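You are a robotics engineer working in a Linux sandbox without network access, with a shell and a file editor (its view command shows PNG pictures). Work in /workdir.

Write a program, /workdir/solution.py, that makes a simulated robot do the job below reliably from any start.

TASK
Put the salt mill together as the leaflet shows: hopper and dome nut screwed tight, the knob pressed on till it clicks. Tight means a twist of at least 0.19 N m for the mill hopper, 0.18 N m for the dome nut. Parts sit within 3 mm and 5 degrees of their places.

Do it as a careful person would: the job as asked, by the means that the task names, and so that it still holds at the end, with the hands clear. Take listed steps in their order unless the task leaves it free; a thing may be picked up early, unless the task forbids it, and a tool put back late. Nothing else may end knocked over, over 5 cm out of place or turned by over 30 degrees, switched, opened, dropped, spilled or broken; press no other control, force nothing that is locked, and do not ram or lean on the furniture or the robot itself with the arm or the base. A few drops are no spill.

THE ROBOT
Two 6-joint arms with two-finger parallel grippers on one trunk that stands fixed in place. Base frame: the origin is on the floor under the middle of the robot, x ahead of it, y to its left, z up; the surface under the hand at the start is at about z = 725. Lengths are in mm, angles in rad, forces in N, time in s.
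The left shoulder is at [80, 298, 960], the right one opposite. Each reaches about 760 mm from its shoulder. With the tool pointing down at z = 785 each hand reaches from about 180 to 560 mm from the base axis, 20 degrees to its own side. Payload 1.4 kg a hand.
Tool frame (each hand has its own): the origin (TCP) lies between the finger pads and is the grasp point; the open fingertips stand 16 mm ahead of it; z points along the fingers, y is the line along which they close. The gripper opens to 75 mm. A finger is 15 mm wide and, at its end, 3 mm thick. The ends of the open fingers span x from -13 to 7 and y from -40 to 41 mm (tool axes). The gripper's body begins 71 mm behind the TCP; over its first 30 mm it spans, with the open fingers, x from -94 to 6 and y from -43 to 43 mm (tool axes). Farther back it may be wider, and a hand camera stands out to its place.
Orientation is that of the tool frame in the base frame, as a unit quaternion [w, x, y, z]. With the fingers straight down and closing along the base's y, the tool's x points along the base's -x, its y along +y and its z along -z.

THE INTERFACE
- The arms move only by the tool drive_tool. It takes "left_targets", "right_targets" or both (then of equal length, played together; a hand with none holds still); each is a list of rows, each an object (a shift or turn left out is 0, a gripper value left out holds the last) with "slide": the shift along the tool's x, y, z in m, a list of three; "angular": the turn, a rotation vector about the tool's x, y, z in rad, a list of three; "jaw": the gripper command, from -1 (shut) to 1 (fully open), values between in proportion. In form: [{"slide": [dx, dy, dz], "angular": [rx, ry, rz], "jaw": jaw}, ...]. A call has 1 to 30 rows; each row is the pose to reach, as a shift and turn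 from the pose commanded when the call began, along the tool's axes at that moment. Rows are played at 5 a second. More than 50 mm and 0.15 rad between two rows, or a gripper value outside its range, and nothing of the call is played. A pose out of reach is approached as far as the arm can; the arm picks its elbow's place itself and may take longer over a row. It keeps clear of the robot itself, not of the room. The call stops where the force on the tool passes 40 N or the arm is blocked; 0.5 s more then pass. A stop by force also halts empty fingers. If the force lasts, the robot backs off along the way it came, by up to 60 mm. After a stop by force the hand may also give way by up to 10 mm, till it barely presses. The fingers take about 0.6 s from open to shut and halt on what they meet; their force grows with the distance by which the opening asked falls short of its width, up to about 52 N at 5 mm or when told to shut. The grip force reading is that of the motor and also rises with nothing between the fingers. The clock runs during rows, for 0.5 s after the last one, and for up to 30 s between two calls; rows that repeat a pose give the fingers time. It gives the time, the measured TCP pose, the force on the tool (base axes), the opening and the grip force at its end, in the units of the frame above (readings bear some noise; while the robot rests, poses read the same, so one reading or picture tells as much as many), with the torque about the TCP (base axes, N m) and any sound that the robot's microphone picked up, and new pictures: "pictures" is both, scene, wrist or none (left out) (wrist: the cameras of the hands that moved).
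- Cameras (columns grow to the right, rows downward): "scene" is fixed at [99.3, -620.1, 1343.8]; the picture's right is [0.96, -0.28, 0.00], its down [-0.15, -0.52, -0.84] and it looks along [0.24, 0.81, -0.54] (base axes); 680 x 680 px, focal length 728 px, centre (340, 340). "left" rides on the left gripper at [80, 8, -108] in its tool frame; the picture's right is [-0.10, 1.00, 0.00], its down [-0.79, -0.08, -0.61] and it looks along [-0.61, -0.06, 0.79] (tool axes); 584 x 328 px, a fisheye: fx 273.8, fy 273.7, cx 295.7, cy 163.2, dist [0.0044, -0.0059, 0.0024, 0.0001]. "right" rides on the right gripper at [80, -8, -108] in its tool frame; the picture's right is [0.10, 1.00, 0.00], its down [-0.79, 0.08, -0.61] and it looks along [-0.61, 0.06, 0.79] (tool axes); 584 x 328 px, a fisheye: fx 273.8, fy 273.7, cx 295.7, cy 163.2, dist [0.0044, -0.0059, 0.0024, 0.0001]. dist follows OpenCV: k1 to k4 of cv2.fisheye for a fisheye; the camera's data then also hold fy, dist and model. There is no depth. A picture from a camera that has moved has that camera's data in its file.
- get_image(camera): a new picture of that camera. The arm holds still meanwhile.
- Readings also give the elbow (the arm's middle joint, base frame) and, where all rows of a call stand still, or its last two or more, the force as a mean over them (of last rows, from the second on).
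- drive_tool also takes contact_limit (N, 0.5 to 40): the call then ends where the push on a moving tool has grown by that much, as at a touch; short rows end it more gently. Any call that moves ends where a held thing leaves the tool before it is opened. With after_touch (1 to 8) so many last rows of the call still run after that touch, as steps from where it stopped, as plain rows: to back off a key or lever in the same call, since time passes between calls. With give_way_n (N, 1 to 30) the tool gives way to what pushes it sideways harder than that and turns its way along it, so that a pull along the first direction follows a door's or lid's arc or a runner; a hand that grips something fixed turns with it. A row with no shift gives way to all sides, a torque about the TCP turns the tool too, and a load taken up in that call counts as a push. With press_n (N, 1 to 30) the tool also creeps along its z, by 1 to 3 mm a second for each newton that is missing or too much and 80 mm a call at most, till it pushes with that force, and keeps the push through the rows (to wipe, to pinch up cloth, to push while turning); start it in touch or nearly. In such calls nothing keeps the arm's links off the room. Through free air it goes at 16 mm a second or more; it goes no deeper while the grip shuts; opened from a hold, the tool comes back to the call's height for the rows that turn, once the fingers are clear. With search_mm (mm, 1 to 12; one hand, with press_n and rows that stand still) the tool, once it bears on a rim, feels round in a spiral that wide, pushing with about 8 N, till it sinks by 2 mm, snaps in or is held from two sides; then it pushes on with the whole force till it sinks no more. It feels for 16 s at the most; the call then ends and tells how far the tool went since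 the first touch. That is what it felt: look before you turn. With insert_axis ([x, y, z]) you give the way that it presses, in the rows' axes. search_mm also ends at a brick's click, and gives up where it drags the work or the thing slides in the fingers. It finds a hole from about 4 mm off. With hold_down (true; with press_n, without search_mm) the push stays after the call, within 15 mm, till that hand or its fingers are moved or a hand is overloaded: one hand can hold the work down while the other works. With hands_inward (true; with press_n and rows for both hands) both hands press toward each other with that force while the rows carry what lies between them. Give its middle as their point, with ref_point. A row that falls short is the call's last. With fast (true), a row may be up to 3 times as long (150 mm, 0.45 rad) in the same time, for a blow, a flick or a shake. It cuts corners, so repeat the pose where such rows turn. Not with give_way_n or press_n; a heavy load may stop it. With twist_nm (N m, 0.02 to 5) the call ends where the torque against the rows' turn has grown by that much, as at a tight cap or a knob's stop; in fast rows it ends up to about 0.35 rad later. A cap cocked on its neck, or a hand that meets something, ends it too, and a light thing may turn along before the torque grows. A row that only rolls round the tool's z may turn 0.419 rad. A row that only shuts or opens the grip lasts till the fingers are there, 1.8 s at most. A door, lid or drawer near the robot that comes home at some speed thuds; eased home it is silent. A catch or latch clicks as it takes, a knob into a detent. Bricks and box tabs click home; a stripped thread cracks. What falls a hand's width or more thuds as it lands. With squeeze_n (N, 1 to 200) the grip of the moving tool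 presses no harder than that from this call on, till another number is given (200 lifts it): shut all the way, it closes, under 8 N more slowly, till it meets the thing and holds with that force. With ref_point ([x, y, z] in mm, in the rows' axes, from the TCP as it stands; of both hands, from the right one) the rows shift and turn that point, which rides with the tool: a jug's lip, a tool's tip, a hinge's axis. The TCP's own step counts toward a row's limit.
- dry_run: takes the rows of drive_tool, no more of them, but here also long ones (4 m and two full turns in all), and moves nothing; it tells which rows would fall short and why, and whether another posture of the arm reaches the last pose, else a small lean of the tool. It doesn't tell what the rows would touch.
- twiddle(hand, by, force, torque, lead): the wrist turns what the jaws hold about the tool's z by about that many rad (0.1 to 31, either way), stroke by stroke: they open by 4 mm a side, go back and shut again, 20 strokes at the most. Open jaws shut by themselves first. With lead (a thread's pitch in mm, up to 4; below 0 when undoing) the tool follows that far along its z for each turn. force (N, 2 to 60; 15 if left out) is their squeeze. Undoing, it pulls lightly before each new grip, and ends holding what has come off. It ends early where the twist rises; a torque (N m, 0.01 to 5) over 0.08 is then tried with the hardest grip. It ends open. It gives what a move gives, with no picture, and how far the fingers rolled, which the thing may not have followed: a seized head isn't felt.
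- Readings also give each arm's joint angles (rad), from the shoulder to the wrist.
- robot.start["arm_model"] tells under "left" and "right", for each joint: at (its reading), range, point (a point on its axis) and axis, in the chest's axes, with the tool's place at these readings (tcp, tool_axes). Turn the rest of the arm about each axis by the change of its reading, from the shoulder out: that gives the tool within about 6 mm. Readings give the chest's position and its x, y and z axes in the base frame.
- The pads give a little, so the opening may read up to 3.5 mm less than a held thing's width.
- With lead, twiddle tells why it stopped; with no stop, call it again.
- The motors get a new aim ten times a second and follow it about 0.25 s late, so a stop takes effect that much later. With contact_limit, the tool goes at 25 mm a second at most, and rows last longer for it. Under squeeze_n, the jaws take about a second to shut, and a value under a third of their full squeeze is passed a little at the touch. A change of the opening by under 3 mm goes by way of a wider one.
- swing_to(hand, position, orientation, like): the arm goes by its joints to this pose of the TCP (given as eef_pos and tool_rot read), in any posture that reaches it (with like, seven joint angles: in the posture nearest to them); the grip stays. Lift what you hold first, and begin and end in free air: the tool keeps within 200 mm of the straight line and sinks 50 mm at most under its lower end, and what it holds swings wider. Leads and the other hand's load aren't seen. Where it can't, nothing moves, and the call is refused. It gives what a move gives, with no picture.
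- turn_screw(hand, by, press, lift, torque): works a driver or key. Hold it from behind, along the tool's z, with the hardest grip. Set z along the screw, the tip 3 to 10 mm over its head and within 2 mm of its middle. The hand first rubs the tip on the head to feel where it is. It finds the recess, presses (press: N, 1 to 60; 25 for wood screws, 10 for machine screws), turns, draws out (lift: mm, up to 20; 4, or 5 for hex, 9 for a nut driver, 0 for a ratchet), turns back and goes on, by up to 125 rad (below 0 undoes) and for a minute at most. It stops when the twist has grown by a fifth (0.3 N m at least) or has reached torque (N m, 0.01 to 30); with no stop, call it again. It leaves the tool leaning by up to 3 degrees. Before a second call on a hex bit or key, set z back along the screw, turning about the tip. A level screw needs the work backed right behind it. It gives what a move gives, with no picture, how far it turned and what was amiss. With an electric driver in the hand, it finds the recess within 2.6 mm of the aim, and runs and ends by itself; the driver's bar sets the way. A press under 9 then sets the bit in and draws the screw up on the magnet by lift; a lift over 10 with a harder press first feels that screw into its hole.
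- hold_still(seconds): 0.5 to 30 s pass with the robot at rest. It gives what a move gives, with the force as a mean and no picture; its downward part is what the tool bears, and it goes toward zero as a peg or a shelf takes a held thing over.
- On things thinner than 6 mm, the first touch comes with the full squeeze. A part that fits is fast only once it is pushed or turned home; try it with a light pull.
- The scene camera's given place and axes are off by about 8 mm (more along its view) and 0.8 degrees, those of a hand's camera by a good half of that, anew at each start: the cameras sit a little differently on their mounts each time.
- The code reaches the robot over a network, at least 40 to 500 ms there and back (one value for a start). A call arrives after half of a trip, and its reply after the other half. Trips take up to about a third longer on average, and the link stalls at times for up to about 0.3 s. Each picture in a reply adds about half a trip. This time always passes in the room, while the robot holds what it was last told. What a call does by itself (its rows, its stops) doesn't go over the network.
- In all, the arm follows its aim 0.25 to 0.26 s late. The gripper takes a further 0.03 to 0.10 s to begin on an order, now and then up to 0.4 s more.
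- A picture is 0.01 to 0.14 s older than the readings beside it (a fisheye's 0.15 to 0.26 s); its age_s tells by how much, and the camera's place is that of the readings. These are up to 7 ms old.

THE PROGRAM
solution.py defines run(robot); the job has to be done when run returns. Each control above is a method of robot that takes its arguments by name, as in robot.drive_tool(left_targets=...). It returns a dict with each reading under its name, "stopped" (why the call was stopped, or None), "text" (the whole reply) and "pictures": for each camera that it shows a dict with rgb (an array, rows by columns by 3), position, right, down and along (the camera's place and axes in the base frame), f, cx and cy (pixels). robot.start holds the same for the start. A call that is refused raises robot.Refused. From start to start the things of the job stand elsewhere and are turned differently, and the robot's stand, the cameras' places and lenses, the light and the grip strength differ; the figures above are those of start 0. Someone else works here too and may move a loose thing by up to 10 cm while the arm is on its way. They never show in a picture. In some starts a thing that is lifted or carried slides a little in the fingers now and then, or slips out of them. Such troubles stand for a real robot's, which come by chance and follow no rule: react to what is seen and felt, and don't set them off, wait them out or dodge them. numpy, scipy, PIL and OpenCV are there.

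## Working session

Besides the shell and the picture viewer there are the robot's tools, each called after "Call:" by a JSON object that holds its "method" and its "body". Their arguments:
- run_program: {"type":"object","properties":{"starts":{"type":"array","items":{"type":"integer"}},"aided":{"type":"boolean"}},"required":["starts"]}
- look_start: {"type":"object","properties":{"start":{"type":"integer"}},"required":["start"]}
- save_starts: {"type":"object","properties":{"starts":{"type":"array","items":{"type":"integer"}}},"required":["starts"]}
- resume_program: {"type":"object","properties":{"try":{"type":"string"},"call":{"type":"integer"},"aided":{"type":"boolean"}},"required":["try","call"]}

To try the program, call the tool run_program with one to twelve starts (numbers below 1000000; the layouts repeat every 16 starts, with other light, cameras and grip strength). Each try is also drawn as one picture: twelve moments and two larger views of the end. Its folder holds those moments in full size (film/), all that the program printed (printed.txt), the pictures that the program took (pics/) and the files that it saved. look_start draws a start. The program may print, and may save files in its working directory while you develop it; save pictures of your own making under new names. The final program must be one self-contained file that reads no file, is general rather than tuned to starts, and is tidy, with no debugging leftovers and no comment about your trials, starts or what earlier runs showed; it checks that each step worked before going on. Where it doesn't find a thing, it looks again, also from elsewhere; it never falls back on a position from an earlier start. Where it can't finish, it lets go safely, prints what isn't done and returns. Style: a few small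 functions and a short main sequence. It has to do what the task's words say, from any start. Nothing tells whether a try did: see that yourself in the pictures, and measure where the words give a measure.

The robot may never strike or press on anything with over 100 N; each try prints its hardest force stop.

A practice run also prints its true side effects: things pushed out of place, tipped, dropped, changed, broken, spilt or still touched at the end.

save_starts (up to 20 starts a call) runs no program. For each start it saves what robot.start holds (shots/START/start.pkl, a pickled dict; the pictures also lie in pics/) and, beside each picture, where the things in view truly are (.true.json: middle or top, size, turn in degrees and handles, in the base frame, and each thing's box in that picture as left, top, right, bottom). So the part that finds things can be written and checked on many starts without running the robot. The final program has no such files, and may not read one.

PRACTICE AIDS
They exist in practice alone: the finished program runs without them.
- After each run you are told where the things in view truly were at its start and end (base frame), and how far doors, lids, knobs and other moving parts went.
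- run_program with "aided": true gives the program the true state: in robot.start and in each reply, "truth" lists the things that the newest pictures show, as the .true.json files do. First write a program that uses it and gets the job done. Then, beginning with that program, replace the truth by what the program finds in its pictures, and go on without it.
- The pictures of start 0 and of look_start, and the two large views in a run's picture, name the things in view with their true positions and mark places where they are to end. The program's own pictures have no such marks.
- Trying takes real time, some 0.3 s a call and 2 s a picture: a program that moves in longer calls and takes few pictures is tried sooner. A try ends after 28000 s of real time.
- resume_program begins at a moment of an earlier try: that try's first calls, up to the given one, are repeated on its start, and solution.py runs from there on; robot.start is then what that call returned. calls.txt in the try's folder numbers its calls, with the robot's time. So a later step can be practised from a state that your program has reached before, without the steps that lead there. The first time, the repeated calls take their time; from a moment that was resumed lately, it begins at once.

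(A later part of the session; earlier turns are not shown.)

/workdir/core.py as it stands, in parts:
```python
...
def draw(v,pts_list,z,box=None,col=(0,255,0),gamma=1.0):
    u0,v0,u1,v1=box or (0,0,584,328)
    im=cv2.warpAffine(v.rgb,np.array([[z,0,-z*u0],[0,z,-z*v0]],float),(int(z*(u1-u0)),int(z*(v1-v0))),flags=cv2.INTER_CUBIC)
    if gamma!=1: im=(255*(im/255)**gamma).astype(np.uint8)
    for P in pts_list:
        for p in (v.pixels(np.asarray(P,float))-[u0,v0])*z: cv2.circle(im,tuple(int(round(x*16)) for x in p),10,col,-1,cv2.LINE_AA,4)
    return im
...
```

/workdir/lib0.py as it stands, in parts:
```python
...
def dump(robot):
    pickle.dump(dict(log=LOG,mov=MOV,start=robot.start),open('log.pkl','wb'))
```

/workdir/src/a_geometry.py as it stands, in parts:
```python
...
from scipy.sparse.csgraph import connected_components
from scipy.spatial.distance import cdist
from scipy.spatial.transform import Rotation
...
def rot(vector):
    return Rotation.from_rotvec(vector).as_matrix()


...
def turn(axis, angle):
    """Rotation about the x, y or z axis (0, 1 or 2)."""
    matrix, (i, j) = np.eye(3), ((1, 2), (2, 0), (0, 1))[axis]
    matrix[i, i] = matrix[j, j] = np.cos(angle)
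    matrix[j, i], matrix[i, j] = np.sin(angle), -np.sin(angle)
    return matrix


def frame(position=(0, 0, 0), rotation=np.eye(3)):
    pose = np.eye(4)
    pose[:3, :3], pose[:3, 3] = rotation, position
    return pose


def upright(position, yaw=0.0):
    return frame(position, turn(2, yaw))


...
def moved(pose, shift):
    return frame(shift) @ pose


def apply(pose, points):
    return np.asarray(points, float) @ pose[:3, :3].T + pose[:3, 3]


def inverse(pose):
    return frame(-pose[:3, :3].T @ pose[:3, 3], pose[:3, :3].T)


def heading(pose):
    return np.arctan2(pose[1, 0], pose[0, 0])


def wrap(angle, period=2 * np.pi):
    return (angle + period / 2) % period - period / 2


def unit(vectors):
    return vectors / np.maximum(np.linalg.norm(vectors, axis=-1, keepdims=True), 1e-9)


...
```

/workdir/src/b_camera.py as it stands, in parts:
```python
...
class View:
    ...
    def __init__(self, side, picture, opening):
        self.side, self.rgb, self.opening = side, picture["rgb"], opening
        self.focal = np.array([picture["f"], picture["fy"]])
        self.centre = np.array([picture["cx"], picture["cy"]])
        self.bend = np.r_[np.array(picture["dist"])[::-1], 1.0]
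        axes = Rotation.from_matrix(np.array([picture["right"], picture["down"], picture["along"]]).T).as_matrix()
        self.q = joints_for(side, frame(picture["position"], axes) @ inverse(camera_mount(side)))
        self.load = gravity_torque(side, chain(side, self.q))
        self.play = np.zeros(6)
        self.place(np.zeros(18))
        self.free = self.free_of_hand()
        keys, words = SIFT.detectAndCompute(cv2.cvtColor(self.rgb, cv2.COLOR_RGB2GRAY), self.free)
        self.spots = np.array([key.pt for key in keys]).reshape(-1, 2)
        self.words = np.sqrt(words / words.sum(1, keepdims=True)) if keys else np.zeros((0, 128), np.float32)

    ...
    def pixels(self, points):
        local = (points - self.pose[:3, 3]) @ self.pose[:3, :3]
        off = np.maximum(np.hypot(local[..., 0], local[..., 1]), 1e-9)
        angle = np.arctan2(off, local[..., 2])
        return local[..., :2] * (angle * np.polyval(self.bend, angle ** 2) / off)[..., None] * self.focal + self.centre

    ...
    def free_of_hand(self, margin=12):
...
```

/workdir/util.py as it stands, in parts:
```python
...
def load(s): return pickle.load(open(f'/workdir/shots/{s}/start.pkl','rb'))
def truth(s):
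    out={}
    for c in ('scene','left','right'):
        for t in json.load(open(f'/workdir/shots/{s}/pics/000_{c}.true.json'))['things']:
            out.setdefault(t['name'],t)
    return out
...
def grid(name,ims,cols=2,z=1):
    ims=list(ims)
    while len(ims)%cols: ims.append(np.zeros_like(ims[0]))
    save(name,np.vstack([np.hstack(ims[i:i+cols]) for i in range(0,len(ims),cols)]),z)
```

View /workdir/v/a.png

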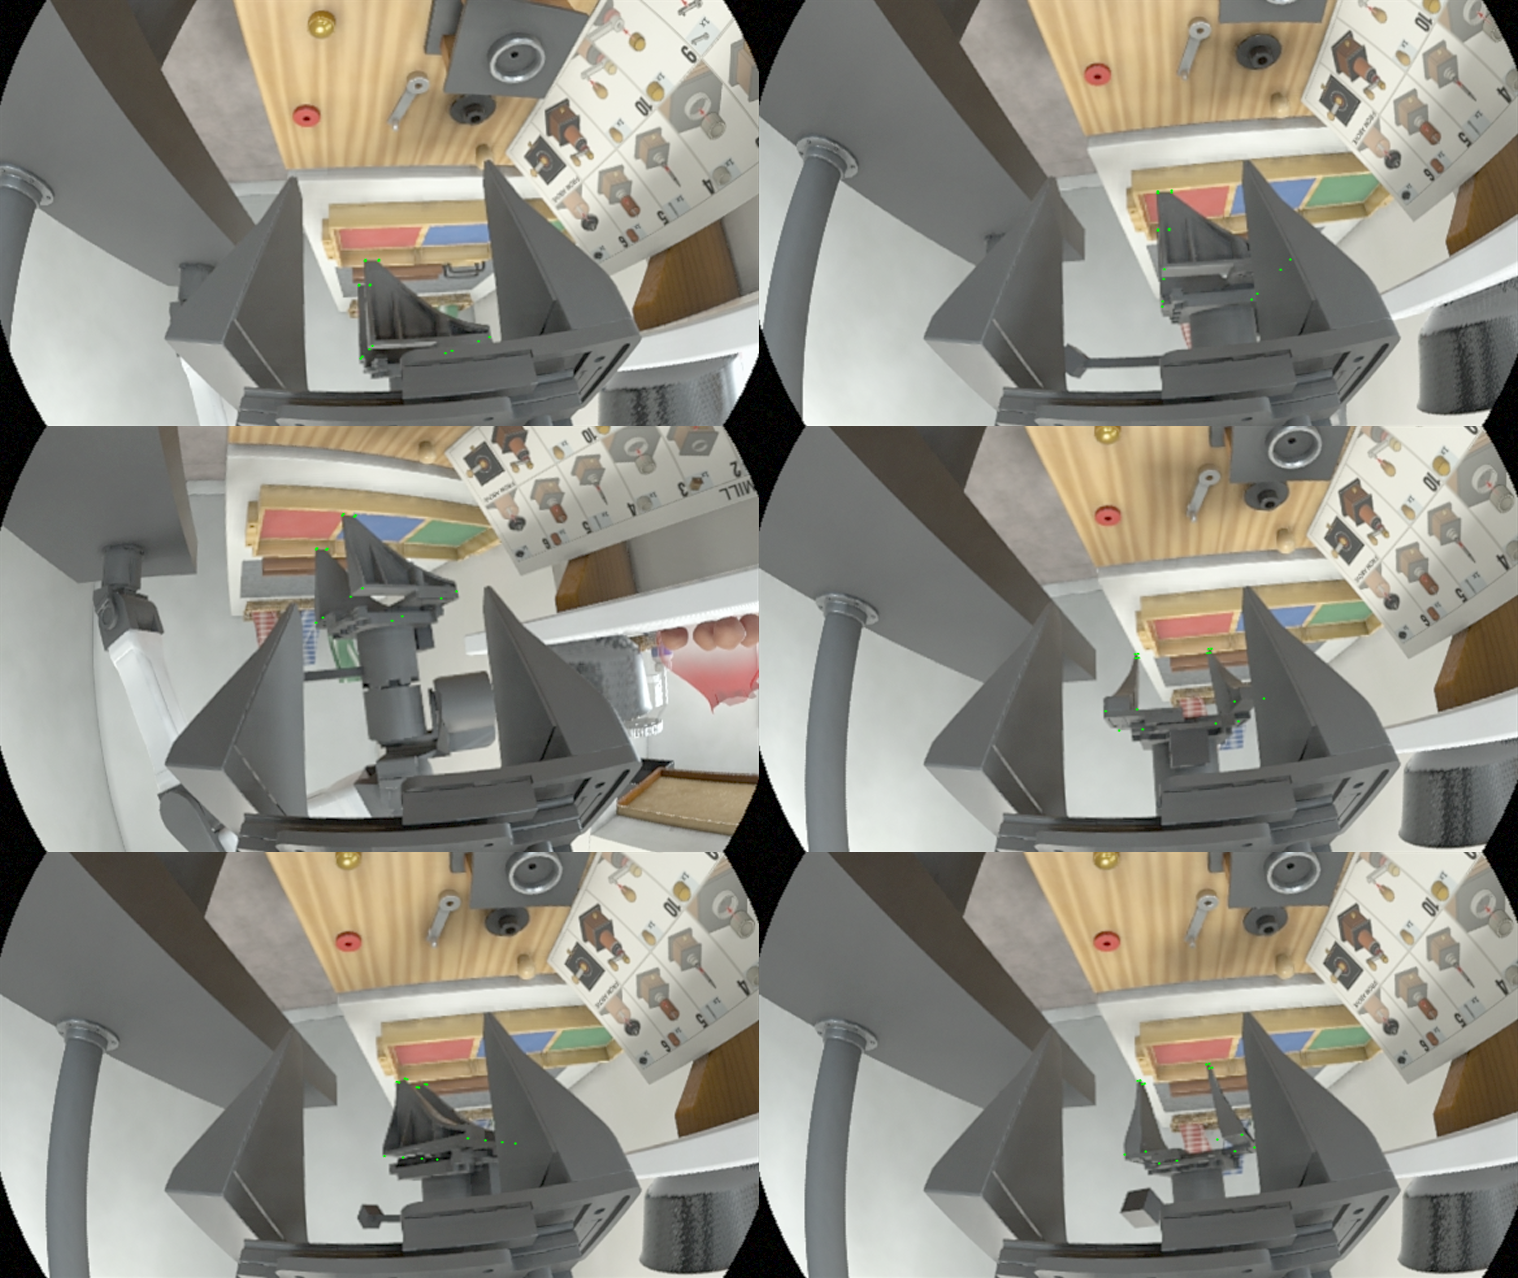

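```bash
cd /workdir; cat >> core.py <<'E'
def plane_view(v,o,ea,eb,a0,a1,b0,b1,s,gamma=0.8,tick=10,lines=False):
    a,b=np.meshgrid(a0+np.arange(int((a1-a0)*s))/s,b1-np.arange(int((b1-b0)*s))/s)
    uv=v.pixels(np.asarray(o,float)+a[...,None]*np.asarray(ea)+b[...,None]*np.asarray(eb)).astype(np.float32)
    im=(255*(cv2.remap(v.rgb,uv[...,0],uv[...,1],cv2.INTER_CUBIC)/255)**gamma).astype(np.uint8)
    A=range(int(np.ceil(a0/tick))*tick,int(a1)+1,tick); B=range(int(np.ceil(b0/tick))*tick,int(b1)+1,tick)
    for x in A:
        for y in B: cv2.circle(im,(int(round((x-a0)*s)),int(round((b1-y)*s))),1,(0,255,0),-1)
        if x%(2*tick)==0: cv2.putText(im,str(x),(int((x-a0)*s)-8,12),0,0.38,(0,0,255))
    for y in B:
        if y%(2*tick)==0: cv2.putText(im,str(y),(2,int((b1-y)*s)+4),0,0.38,(0,0,255))
    return im
E
cat > t4.py <<'E'
from core import *
S,V,W=pickle.load(open('cal0.pkl','rb'))
ims=[]
for k,y in ((0,40),(2,0),(1,0)):
    v=W[k]; H=v.other.hand; ims.append(plane_view(v,apply(H,[0,y,0]),H[:3,0],H[:3,2],-160,110,-240,30,2,0.6))
for k,x in ((3,5),(5,-44),(3,80)):
    v=W[k]; H=v.other.hand; ims.append(plane_view(v,apply(H,[x,0,0]),H[:3,1],H[:3,2],-135,135,-240,30,2,0.6))
grid('a',ims,3)
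E
python3 t4.py
```

```text
(no output)
```

View /workdir/v/a.png

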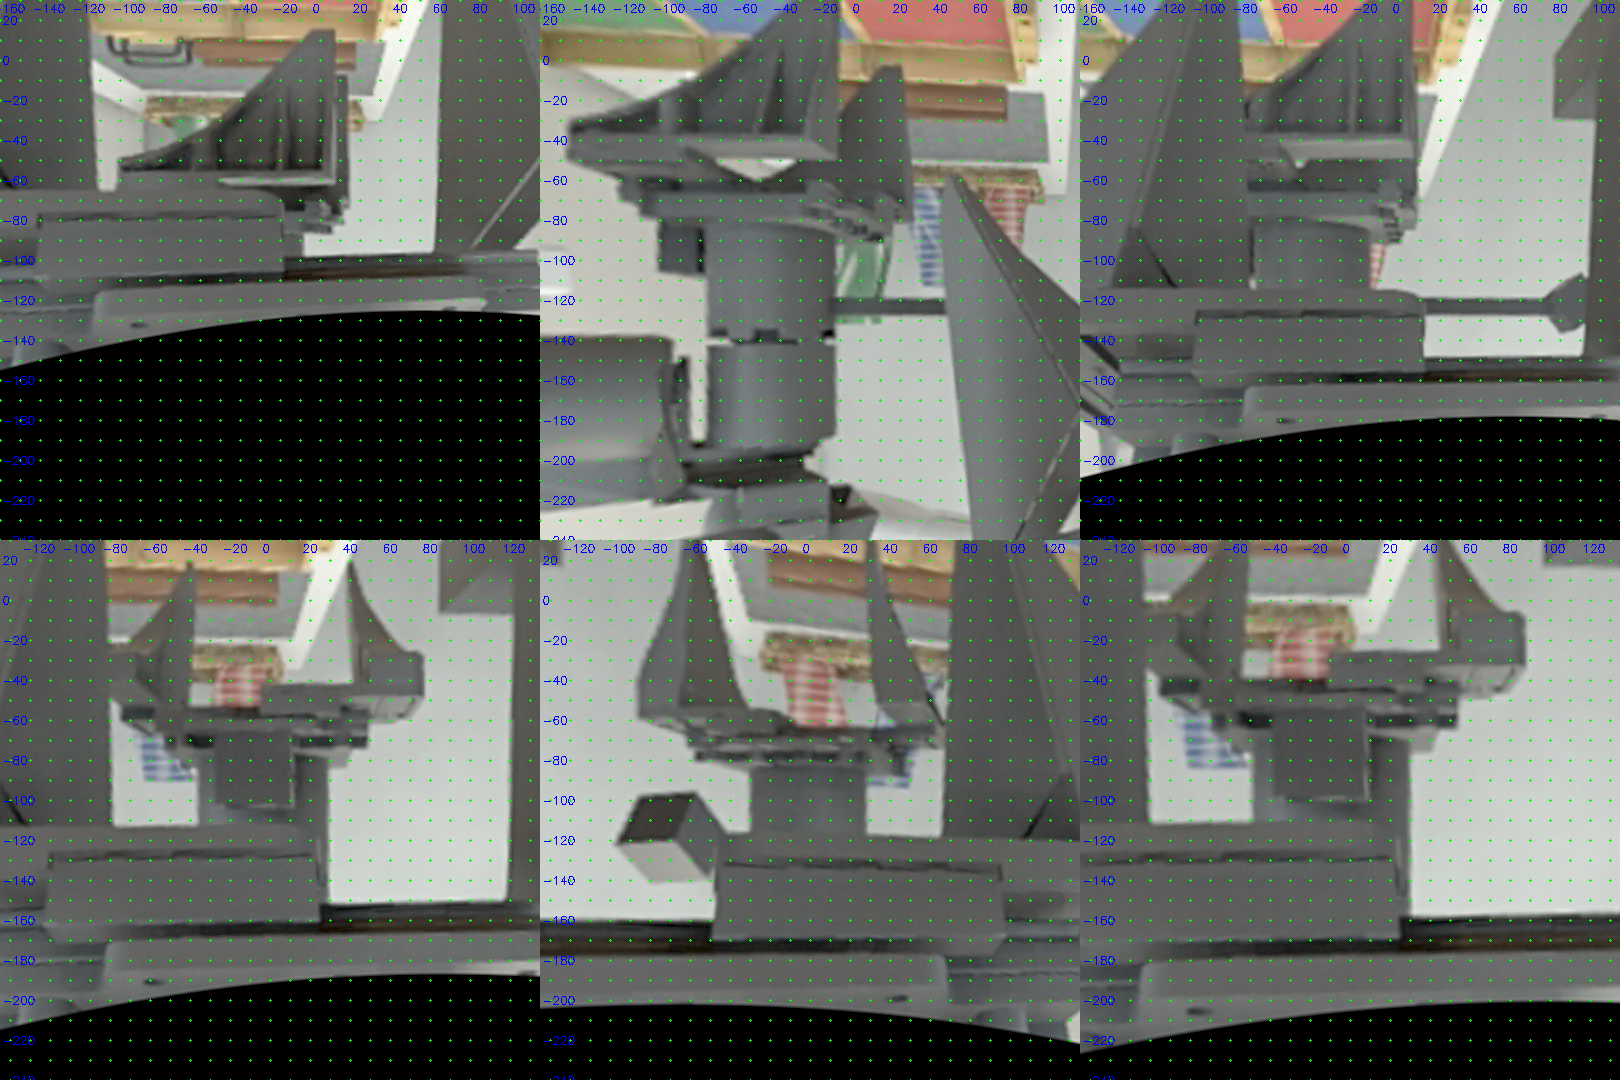

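```bash
cd /workdir; cat > t4.py <<'E'
from core import *
S,V,W=pickle.load(open('cal0.pkl','rb')); T=truth(0)
for i,w in enumerate(W): print(i,w.tag,end='; ')
def top(i,name,h,r,s): c=T[name]['centre']; return plane_view(W[i],[c[0],c[1],725+h],[0,-1,0],[1,0,0],-r,r,-r,r,s,0.7,5)
def side(i,name,r,s,z0=-10):
    c=np.array(T[name]['centre']); v=W[i]; d=unit(np.r_[c[:2]-v.pose[:2,3],0]); return plane_view(v,[c[0],c[1],725],np.cross(d,UP),UP,-r,r,z0,z0+2*r,s,0.7,5)
ims=[top(6,'thrust collar',9,25,8),top(8,'thrust collar',9,25,8),side(10,'dome nut',25,8),side(9,'dome nut',25,8),
 top(12,'mill crank',9,50,4),top(14,'mill crank',9,50,4),side(13,'mill crank',50,4,-40),side(19,'crank knob',25,8),
 top(15,'hopper lid',24,40,5),side(16,'hopper lid',40,5,-25),side(17,'hopper lid',40,5,-25),top(25,'burr ring',20,25,8)]
grid('a',ims,4)
E
python3 t4.py
```

```text
0 hand; 1 hand; 2 hand; 3 hand; 4 hand; 5 hand; 6 thrust collar; 7 thrust collar; 8 thrust collar; 9 dome nut; 10 dome nut; 11 dome nut; 12 mill crank; 13 mill crank; 14 mill crank; 15 hopper lid; 16 hopper lid; 17 hopper lid; 18 crank knob; 19 crank knob; 20 mill hopper; 21 mill hopper; 22 mill hopper; 23 burr ring; 24 burr ring; 25 burr ring; 26 mill spindle; 27 mill spindle; 28 mill spindle; 29 mill spindle; 30 mill spindle; 31 mill drawer; 32 mill drawer; 33 mill drawer; 34 base; 35 base; 36 base; 37 base; 38 base; 39 base; 
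```

View /workdir/v/a.png

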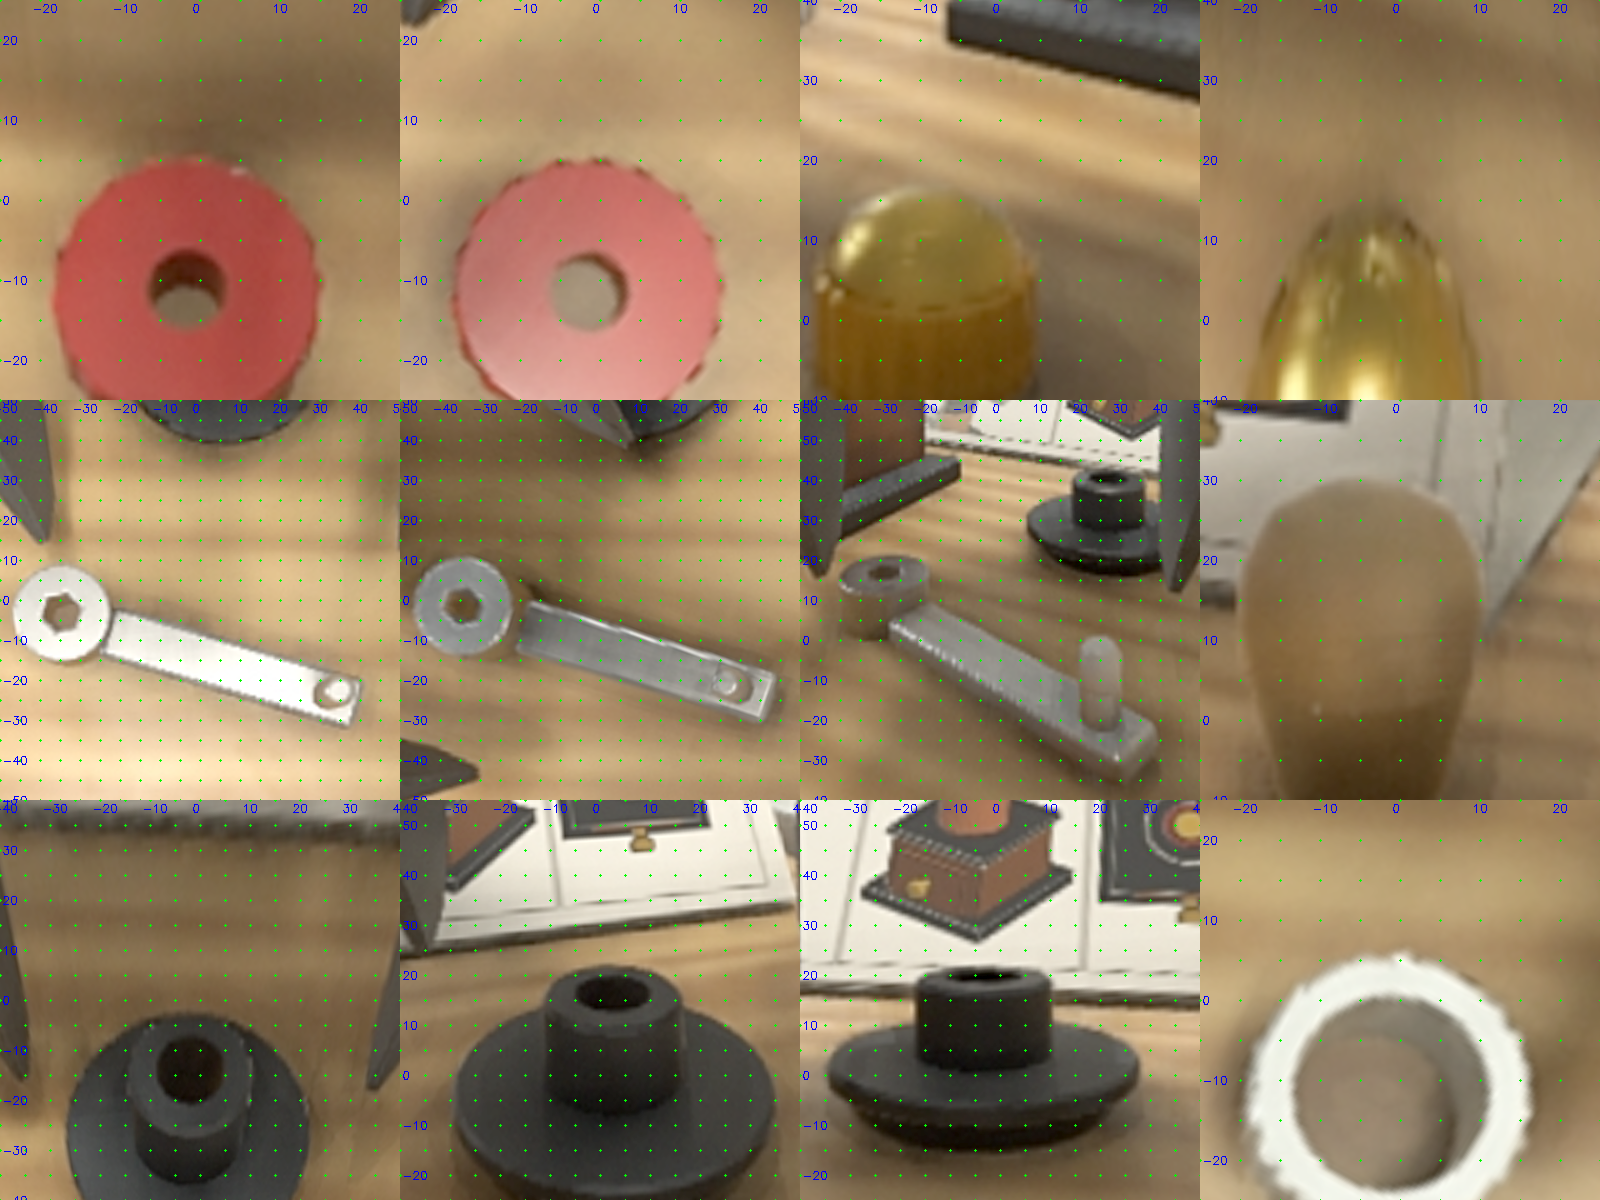

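```bash
cd /workdir; cat > t4.py <<'E'
from core import *
S,V,W=pickle.load(open('cal0.pkl','rb')); T=truth(0); off=np.array([-11.5,1.5,0])
def C(name): return np.array(T[name]['centre'])+off
def top(i,name,h,r,s,yaw=0): c=C(name); R=turn(2,np.radians(yaw)); return plane_view(W[i],[c[0],c[1],725+h],R@[0,-1,0],R@[1,0,0],-r,r,-r,r,s,0.7,5)
def side(i,name,r,s,z0=-10):
    c=C(name); v=W[i]; d=unit(np.r_[c[:2]-v.pose[:2,3],0]); return plane_view(v,[c[0],c[1],725],np.cross(d,UP),UP,-r,r,z0,z0+2*r,s,0.7,5)
B=C('salt mill base')
ims=[side(29,'mill spindle',25,8,85),side(30,'mill spindle',25,8,85),side(29,'mill spindle',50,4,0),side(27,'mill spindle',66.67,3,0),
 top(22,'mill hopper',55,40,5),top(22,'mill hopper',0,40,5),top(32,'mill drawer',36,66.67,3,-74),top(33,'mill drawer',36,66.67,3,-74),
 top(34,'salt mill base',74,66.67,3),top(39,'salt mill base',82,33.34,6),plane_view(W[38],[B[0]-45,B[1],725],[0,-1,0],UP,-66.67,66.67,-30,103.34,3,0.6,5),plane_view(W[13],[B[0]-45,B[1],725],[0,-1,0],UP,-66.67,66.67,-30,103.34,3,0.6,5)]
grid('a',[i[:400,:400] for i in ims],4)
E
python3 t4.py
```

```text
(no output)
```

View /workdir/v/a.png

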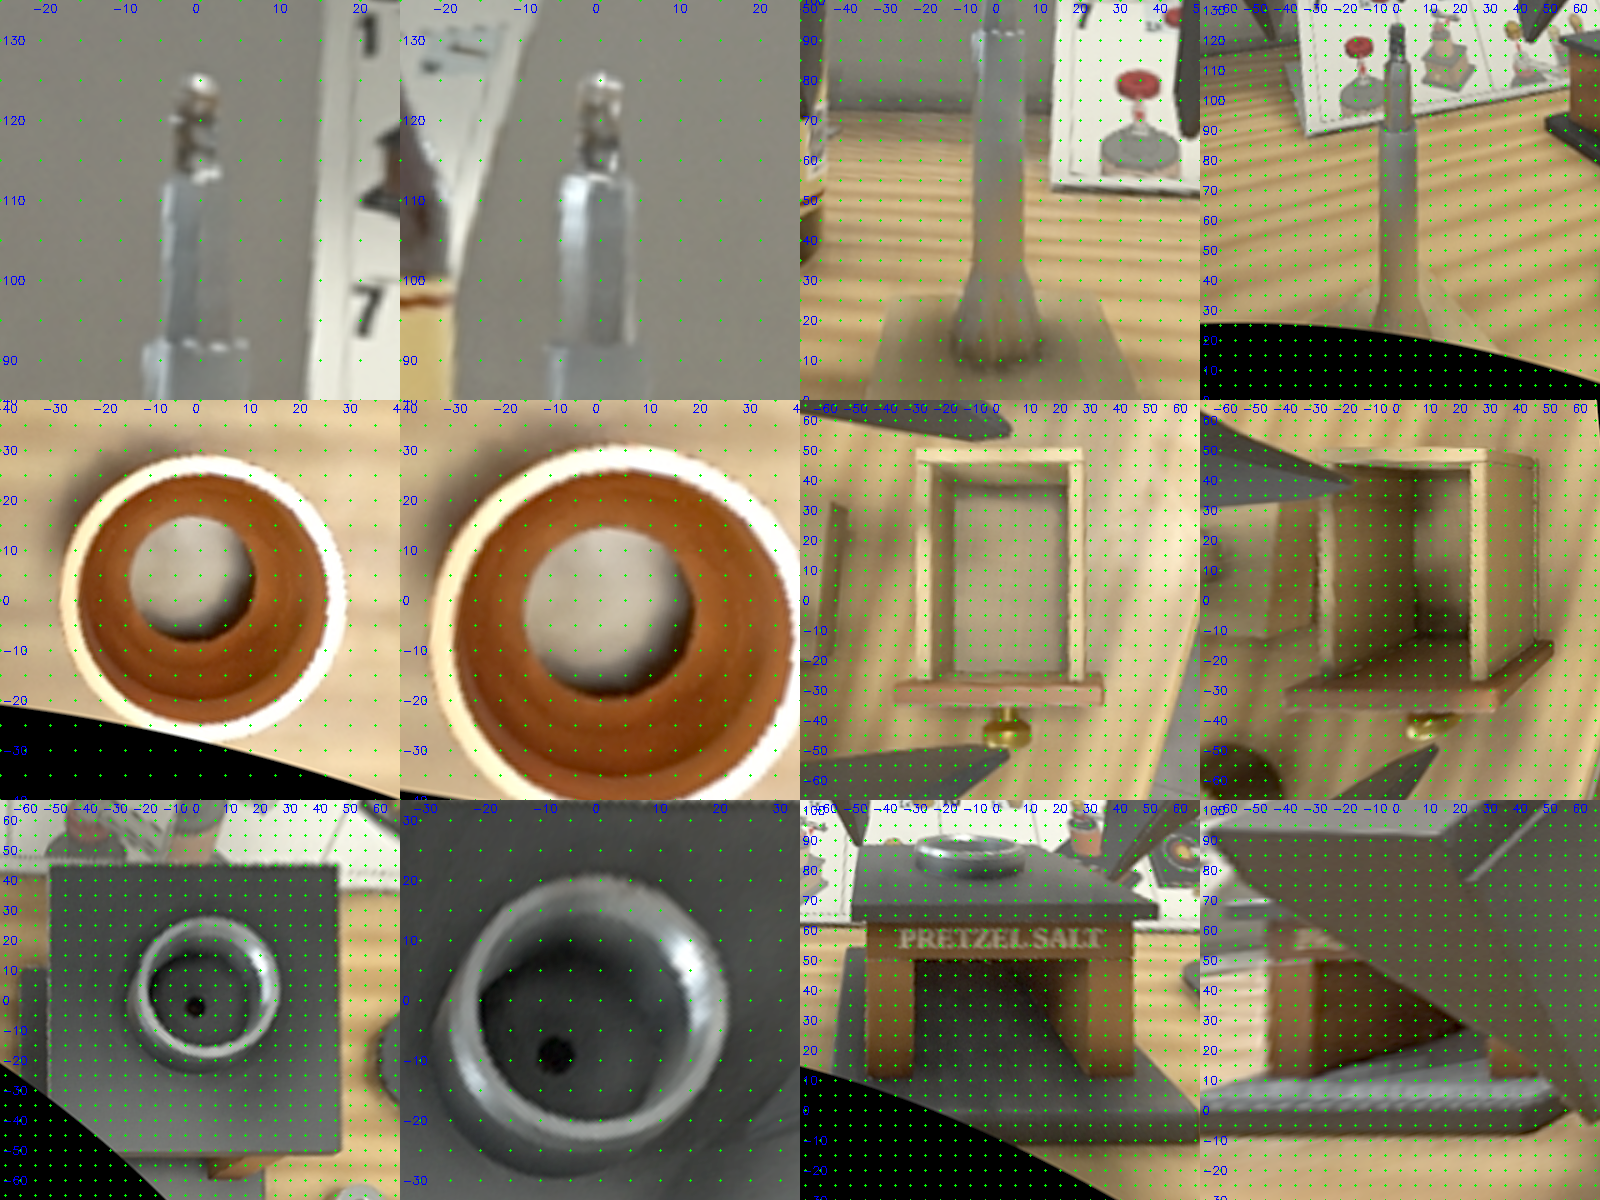

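```bash
cd /workdir; cat > src/c_shapes.py <<'E'


# ---------------------------------------------------------------- shapes

class Lathe:
    """A solid of revolution; its profile runs from the foot outward and up, as (radius, height)."""

    def __init__(self, profile, pose=np.eye(4)):
        self.profile, self.pose = np.array(profile, float), pose
        self.corner = self.profile.min(0) * [0, 1] - [0, 40]
        width, height = ((self.profile.max(0) + 40 - self.corner) * 4).astype(int)
        inside = np.zeros((height, width), np.uint8)
        cv2.fillPoly(inside, [np.round((self.profile - self.corner) * 4).astype(np.int32)], 1)
        self.field = (cv2.distanceTransform(1 - inside, cv2.DIST_L2, 5) - cv2.distanceTransform(inside, cv2.DIST_L2, 5)).T / 4

    def distance(self, points):
        local = apply(inverse(self.pose), points)
        cell = (np.stack([np.hypot(local[..., 0], local[..., 1]), local[..., 2]], -1) - self.corner) * 4 + 0.5
        near = np.clip(cell, 0, np.array(self.field.shape) - 1)
        return self.field[near[..., 0].astype(int), near[..., 1].astype(int)] + np.abs(cell - near).max(-1) / 4

    def edges(self, eye, step):
        """Curves, as lists of points, that show as edges from the eye: sharp rims and the outline."""
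        eye, curves = apply(inverse(self.pose), eye), []
        spokes = lambda angle, at: np.stack(np.broadcast_arrays(at[0] * np.cos(angle), at[0] * np.sin(angle), at[1]), -1)
        ends = np.roll(self.profile, -1, 0)
        ways = unit(ends - self.profile)
        for start, end, way, before in zip(self.profile, ends, ways, np.roll(ways, 1, 0)):
            if start[0] > 0 and way @ before < 0.75:
                curves.append(spokes(np.linspace(0, 2 * np.pi, int(6.3 * start[0] / step) + 6), start))
            if way[1] > 0.1:
                at = np.linspace(start, end, int(np.linalg.norm(end - start) / step) + 2).T
                side = (at[0] + (eye[2] - at[1]) * way[0] / way[1]) / np.hypot(*eye[:2])
                if np.abs(side).max() < 1:
                    curves += [spokes(np.arctan2(eye[1], eye[0]) + sign * np.arccos(side), at) for sign in (-1, 1)]
        return [apply(self.pose, curve) for curve in curves]


class Hull:
    """A convex solid given by its corners."""

    def __init__(self, corners):
        self.corners = np.array(corners, float)
        hull = ConvexHull(self.corners)
        self.planes = np.unique(hull.equations.round(6), axis=0)
        self.lines = {tuple(sorted(np.delete(corner, k))) for face, corner in enumerate(hull.simplices) for k in range(3)
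                      if hull.equations[face, :3] @ hull.equations[hull.neighbors[face, k], :3] < 0.9}

    def distance(self, points):
        return (points @ self.planes[:, :3].T + self.planes[:, 3]).max(-1)

    def edges(self, eye, step):
        ends = [self.corners[list(line)] for line in self.lines]
        return [np.linspace(a, b, int(np.linalg.norm(b - a) / step) + 2) for a, b in ends]


def box(xs, ys, zs):
    return Hull([(x, y, z) for x in xs for y in ys for z in zs])


def ring(inner, outer, low, high, pose=np.eye(4)):
    return Lathe([(inner, low), (outer, low), (outer, high), (inner, high)], pose)


def distance_to(things, points):
    """Distance of points from the nearest of things, which are pairs of a shape and its pose."""
    nearest = np.full(np.shape(points)[:-1], 999.0)
    for shape, pose in things:
        local = apply(inverse(pose), points)
        for solid in shape:
            nearest = np.minimum(nearest, solid.distance(local))
    return nearest


def dome(radius, low, high):
    return [(radius * np.cos(a), low + (high - low) * np.sin(a)) for a in np.linspace(0, np.pi / 2, 7)[:-1]] + [(0, high)]


# Each part has its origin in the middle of its foot; the base's bay and the drawer's front face -x.
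SHAPES = {
    "base": [box((-58, 58), (-58, 58), (0, 10)), box((-45, 45), (29, 45), (10, 50)), box((-45, 45), (-45, -29), (10, 50)),
             box((35, 45), (-29, 29), (10, 50)), box((-45, 45), (-45, 45), (50, 64)), box((-49, 49), (-49, 49), (64, 70)),
             ring(18.4, 23.3, 70, 82)],
    "drawer": [box((-39, 39), (23, 28), (0, 36)), box((-39, 39), (-28, -23), (0, 36)), box((34, 39), (-23, 23), (0, 36)),
               box((-39, 34), (-23, 23), (0, 4)), box((-45, -39), (-35, 35), (0, 42)),
               Lathe([(0, 0), (2.5, 0), (2.5, 9), (8, 10), (8, 16), (5, 19), (0, 19)], frame((-45, 0, 21), turn(1, -np.pi / 2)))],
    "burr ring": [ring(12.5, 17.6, 0, 20)],
    "spindle": [Lathe([(0, 0), (2.5, 0), (2.5, 10), (11.5, 10), (6, 26), (6, 87), (4.4, 87), (4.4, 109), (2.9, 109), (2.9, 121), (0, 121)])],
    "spindle rest": [box((-30, 30), (-30, 30), (0, 16))],
    "hopper": [Lathe([(24, 0), (28.7, 0), (28.7, 55), (24.7, 55), (24.7, 18), (14, 18), (14, 13), (24, 13)])],
    "lid": [Lathe([(6.5, 0), (24.3, 0), (24.3, 5), (29, 5), (29, 8), (12.5, 8), (12.5, 24), (6.5, 24)])],
    "collar": [ring(4.8, 16.7, 0, 9)],
    "crank": [ring(4.6, 12.4, 0, 10), box((11, 77.5), (-6, 6), (0, 5)), ring(0, 3.2, 5, 20, frame((70, 0, 0)))],
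    "dome nut": [Lathe([(0, 0), (12.8, 0)] + dome(12.8, 11, 20))],
    "knob": [Lathe([(0, 0), (10, 0), (12.5, 9), (14.2, 17)] + dome(14.5, 22, 34))],
}
FINGER = [(x, y, z) for z, xs, ys in ((16, (-3, 7), (0, 2)), (-55, (-70, 7), (0, 26))) for x in xs for y in ys]
FINGERS = {sign: [Hull(np.array(FINGER) * [1, sign, 1])] for sign in (-1, 1)}
PALM = [box((-94, 7), (-70, 70), (-110, -52))]


def hand_solids(pose, opening):
    return [(PALM, pose)] + [(FINGERS[sign], pose @ frame((0, sign * opening / 2, 0))) for sign in (-1, 1)]


# ---------------------------------------------------------------- fitting shapes to pictures

SIGHT_LINE = np.r_[1.2, 2.2, np.arange(3.5, 40, 2.5), np.arange(42, 150, 5)][:, None, None]


def outline(shape, pose, view, others):
    """Points on the visible edges of a shape, with their pixels and the edges' normals there."""
    eye = view.pose[:3, 3]
    step = np.linalg.norm(eye - pose[:3, 3]) / 80
    curves = [apply(pose, curve) for solid in shape for curve in solid.edges(apply(inverse(pose), eye), step)]
    starts, ends = np.vstack([curve[:-1] for curve in curves]), np.vstack([curve[1:] for curve in curves])
    points = (starts + ends) / 2
    pixels, along = view.pixels(points), view.pixels(ends) - view.pixels(starts)
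    seen = (np.abs(pixels - view.centre) < view.centre - 12).all(1) & (np.linalg.norm(pixels - view.centre, axis=1) < 275)
    seen &= np.linalg.norm(along, axis=1) > 0.8
    line = points[seen] + SIGHT_LINE * unit(eye - points[seen])
    seen[seen] = ((distance_to([(shape, pose)] + list(others), line) > -0.6).all(0)
                  & (distance_to(hand_solids(view.hand, view.opening), line[2:]) > 0.7).all(0))
    return points[seen], pixels[seen], unit(along[seen]) @ [[0, 1], [-1, 0]]


def edge_strength(view, pixels, normals, reach):
    """How strongly the picture shows an edge at half-pixel steps along the normals, from 0 to 1."""
    offsets = np.arange(-2 * reach - 1, 2 * reach + 2)[:, None] / 2
    lines = [pixels[:, None] + offsets * normals[:, None] + side * normals[:, None, ::-1] * [1, -1] for side in (-1.2, 0, 1.2)]
    colours = sum(cv2.remap(view.tones, line.astype(np.float32), None, cv2.INTER_CUBIC) for line in lines) / 3
    change = np.linalg.norm(colours[:, 2:] - colours[:, :-2], axis=2)
    return change / (change + 0.5)


def nudged(pose, change, pivot):
    return frame(pivot + change[:3], rot(change[3:])) @ frame(-pivot) @ pose


def fit(shape, pose, views, spread, others=(), pivot=(0, 0, 0)):
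    """Fits a shape's pose to the edges in views. spread is the pose's uncertainty (3 shifts, 3 turns about pivot).

    Returns the pose, and the share of the expected edges that were found, less what chance would give.
    """
    spread, pivot, start = np.maximum(spread, 1e-5), apply(pose, pivot), pose
    change, chance = np.zeros(6), np.random.default_rng(0)
    for reach, scales in ((16, (1, 1, 0.5, 0.25, 0.1)), (8, (0.2, 0.1)), (4, ())):
        slopes, strengths = [], []
        for view in views:
            points, pixels, normals = outline(shape, pose, view, others)
            if len(points):
                across = np.einsum("ni,nij->nj", normals, view.slopes(points))
                slopes.append(np.c_[across, np.cross(points - pivot - change[:3], across)])
                strengths.append(edge_strength(view, pixels, normals, reach))
        if sum(map(len, slopes)) < 12:
            return start, 0.0
        slopes, strengths = np.vstack(slopes), np.vstack(strengths)
        step = np.zeros(6)
        for scale in scales:
            tries = step + np.r_[np.zeros((1, 6)), chance.normal(size=(1200, 6))] * spread * scale
            cells = np.clip(np.round(2 * (tries @ slopes.T + reach)), 0, 4 * reach).astype(int)
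            scores = strengths[np.arange(len(slopes)), cells].mean(1) - 0.004 * (((change + tries) / spread) ** 2).sum(1)
            step = tries[scores.argmax()]
        step, share = snap(slopes, strengths, step, change, spread)
        change = change + step
        pose = nudged(start, change, pivot)
    return pose, share


def snap(slopes, strengths, step, change, spread):
    """Refines a step of the pose so that each point falls on the nearest edge."""
    before, middle, after = strengths[:, :-2], strengths[:, 1:-1], strengths[:, 2:]
    peaks = np.where((middle > before) & (middle >= after), middle, 0)
    places = np.arange(middle.shape[1]) - middle.shape[1] // 2 + (after - before) / np.maximum(4 * middle - 2 * before - 2 * after, 1e-6)
    rows = np.arange(len(slopes))
    for width in (1.4, 1.0, 0.8, 0.7, 0.7):
        misses = places / 2 - (slopes @ step)[:, None]
        pulls = peaks ** 2 * np.exp(-0.5 * (misses / width) ** 2)
        miss, weight = misses[rows, pulls.argmax(1)], pulls.max(1) * 4
        step = step + np.linalg.solve(slopes.T @ (slopes * weight[:, None]) + np.diag(spread ** -2),
                                      slopes.T @ (weight * miss) - (change + step) / spread ** 2)
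    clear = peaks > 0.3
    return step, (clear & (np.abs(misses) < 0.8)).any(1).mean() - 1.6 * (clear & (np.abs(misses) > 0.8)).mean()
E
sed -i 's/^from scipy.spatial.distance import cdist/from scipy.spatial import ConvexHull\nfrom scipy.spatial.distance import cdist/' src/a_geometry.py
python3 - <<'E'
s=open('/workdir/src/b_camera.py').read()
s=s.replace("        self.free = self.free_of_hand()\n","        self.tones = cv2.GaussianBlur(np.sqrt(self.rgb.astype(np.float32) + 10), (0, 0), 0.6)\n        self.free = self.free_of_hand()\n")
open('/workdir/src/b_camera.py','w').write(s)
E
cat >> core.py <<'E'
NAMES={'base':'salt mill base','drawer':'mill drawer','burr ring':'burr ring','spindle':'mill spindle','spindle rest':'spindle rest','hopper':'mill hopper','lid':'hopper lid','collar':'thrust collar','crank':'mill crank','dome nut':'dome nut','knob':'crank knob'}
def true_poses(T):
    out={}
    for n,k in NAMES.items():
        if k not in T: continue
        t=T[k]; yaw=np.radians(t['yaw']+(90 if n in('base','drawer') else 0))
        out[n]=upright([*t['centre'][:2],t['foot_top_z'][0]],yaw)@frame({'drawer':(12.5,0,0),'crank':(-32.5,0,0)}.get(n,(0,0,0)))
    return out
def crop(v,shape,pose,others=(),n=200,gamma=0.8):
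    P,px,_=outline(shape,pose,v,others)
    if not len(P): return np.zeros((n,n,3),np.uint8)
    c=(px.max(0)+px.min(0))/2; r=(px.max(0)-px.min(0)).max()/2*1.2+4
    return cv2.resize(draw(v,[P],n/2/r,(c[0]-r,c[1]-r,c[0]+r,c[1]+r),gamma=gamma),(n,n))
E
cat > t5.py <<'E'
from core import *
S,V,W=pickle.load(open('cal0.pkl','rb')); T=true_poses(truth(0))
for v in V+W: v.tones=cv2.GaussianBlur(np.sqrt(v.rgb.astype(np.float32) + 10), (0, 0), 0.6)
G={n:moved(p,[-11.5,1.5,0]) for n,p in T.items()}; ims=[]
for n in G:
    oth=[(SHAPES[k],G[k]) for k in G if k!=n]; sp=np.array([2,2,1.5,0,0,0.03*(n in('base','drawer','crank','spindle rest'))])
    for nm,vs in (('R',[v for v in V if v.side=='right']),('L',[v for v in V if v.side=='left']),('close',[w for w in W if np.linalg.norm(w.pose[:3,3]-G[n][:3,3])<260 and w.tag!='hand'])):
        t=time.time(); p,q=fit(SHAPES[n],G[n],vs,sp,oth); print(n,nm,len(vs),p[:3,3]-T[n][:3,3],'%.1f q %.2f t %.1f'%(np.degrees(wrap(heading(p)-heading(T[n]))),q,time.time()-t))
    G[n]=p
    vs=[w for w in W if w.tag in (NAMES[n],n) or (n=='spindle rest' and w.tag=='mill spindle')]
    ims+=[crop(v,SHAPES[n],p,oth,260) for v in (vs[0],vs[-2] if len(vs)>2 else vs[-1])]
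grid('a',ims,6)
pickle.dump((S,V,W),open('cal0.pkl','wb')); pickle.dump(G,open('G0.pkl','wb'))
E
python3 t5.py
```

```text
base R 12 [-11.06   1.73  -0.96] 0.1 q 0.53 t 6.8
base L 12 [-10.96   1.07  -0.64] 0.1 q 0.53 t 6.5
base close 14 [-11.4    1.45   0.08] 0.1 q 0.47 t 9.4
drawer R 12 [-11.86   2.2   -0.69] 0.2 q 0.61 t 2.0
drawer L 12 [-11.61   1.63  -0.45] 0.4 q 0.68 t 0.8
drawer close 18 [-11.29   1.94  -0.85] 0.1 q 0.61 t 1.9
burr ring R 12 [-11.55   1.43  -2.34] -0.0 q 0.68 t 0.6
burr ring L 12 [-11.25   0.89  -2.21] -0.0 q 0.86 t 0.6
burr ring close 19 [-11.43   0.95  -1.87] 0.0 q 0.70 t 0.9
spindle R 12 [-11.28   2.41  -0.97] -0.0 q 0.56 t 0.6
spindle L 12 [-11.39   1.71  -1.07] -0.0 q 0.61 t 0.7
spindle close 18 [-10.57   2.08  -1.48] -0.0 q 0.40 t 1.0
spindle rest R 12 [-11.94   2.13  -2.11] -0.4 q 0.72 t 0.5
spindle rest L 12 [-11.66   1.95  -2.17] -0.1 q 0.79 t 0.4
spindle rest close 17 [-11.46   2.04  -2.4 ] -0.2 q 0.78 t 0.8
hopper R 12 [-11.89   1.15  -0.75] 0.0 q 0.62 t 1.6
hopper L 12 [-11.54   0.67  -0.47] 0.0 q 0.60 t 1.2
hopper close 23 [-11.42   0.77  -0.9 ] 0.0 q 0.42 t 3.1
lid R 12 [-11.96   1.48  -1.79] -0.0 q 0.70 t 1.6
lid L 12 [-11.88   1.3   -1.56] -0.0 q 0.57 t 1.3
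lid close 9 [-11.95   1.67  -0.5 ] -0.0 q 0.48 t 1.7
collar R 12 [-11.87   0.93  -0.34] -0.0 q 0.76 t 0.2
collar L 12 [-11.84   0.38  -0.2 ] 0.0 q 0.87 t 0.4
collar close 15 [-11.6    1.36   0.18] 0.0 q 0.55 t 0.4
crank R 12 [-11.04   2.89  -0.8 ] -0.2 q 0.66 t 0.7
crank L 12 [-11.33   2.37  -0.67] -0.4 q 0.69 t 0.9
crank close 17 [-11.58   2.97   0.21] -0.3 q 0.48 t 1.8
dome nut R 12 [-11.83   0.94   0.68] -0.0 q 0.74 t 0.2
dome nut L 12 [-11.26   0.58   0.08] 0.0 q 0.76 t 0.2
dome nut close 24 [-11.59   0.76   0.15] 0.0 q 0.56 t 0.4
knob R 12 [-11.05   1.65  -0.84] -0.0 q 0.68 t 0.2
knob L 12 [-11.33   1.75  -0.38] -0.0 q 0.62 t 0.3
knob close 7 [-10.27   1.6   -1.64] -0.0 q 0.63 t 0.2
```

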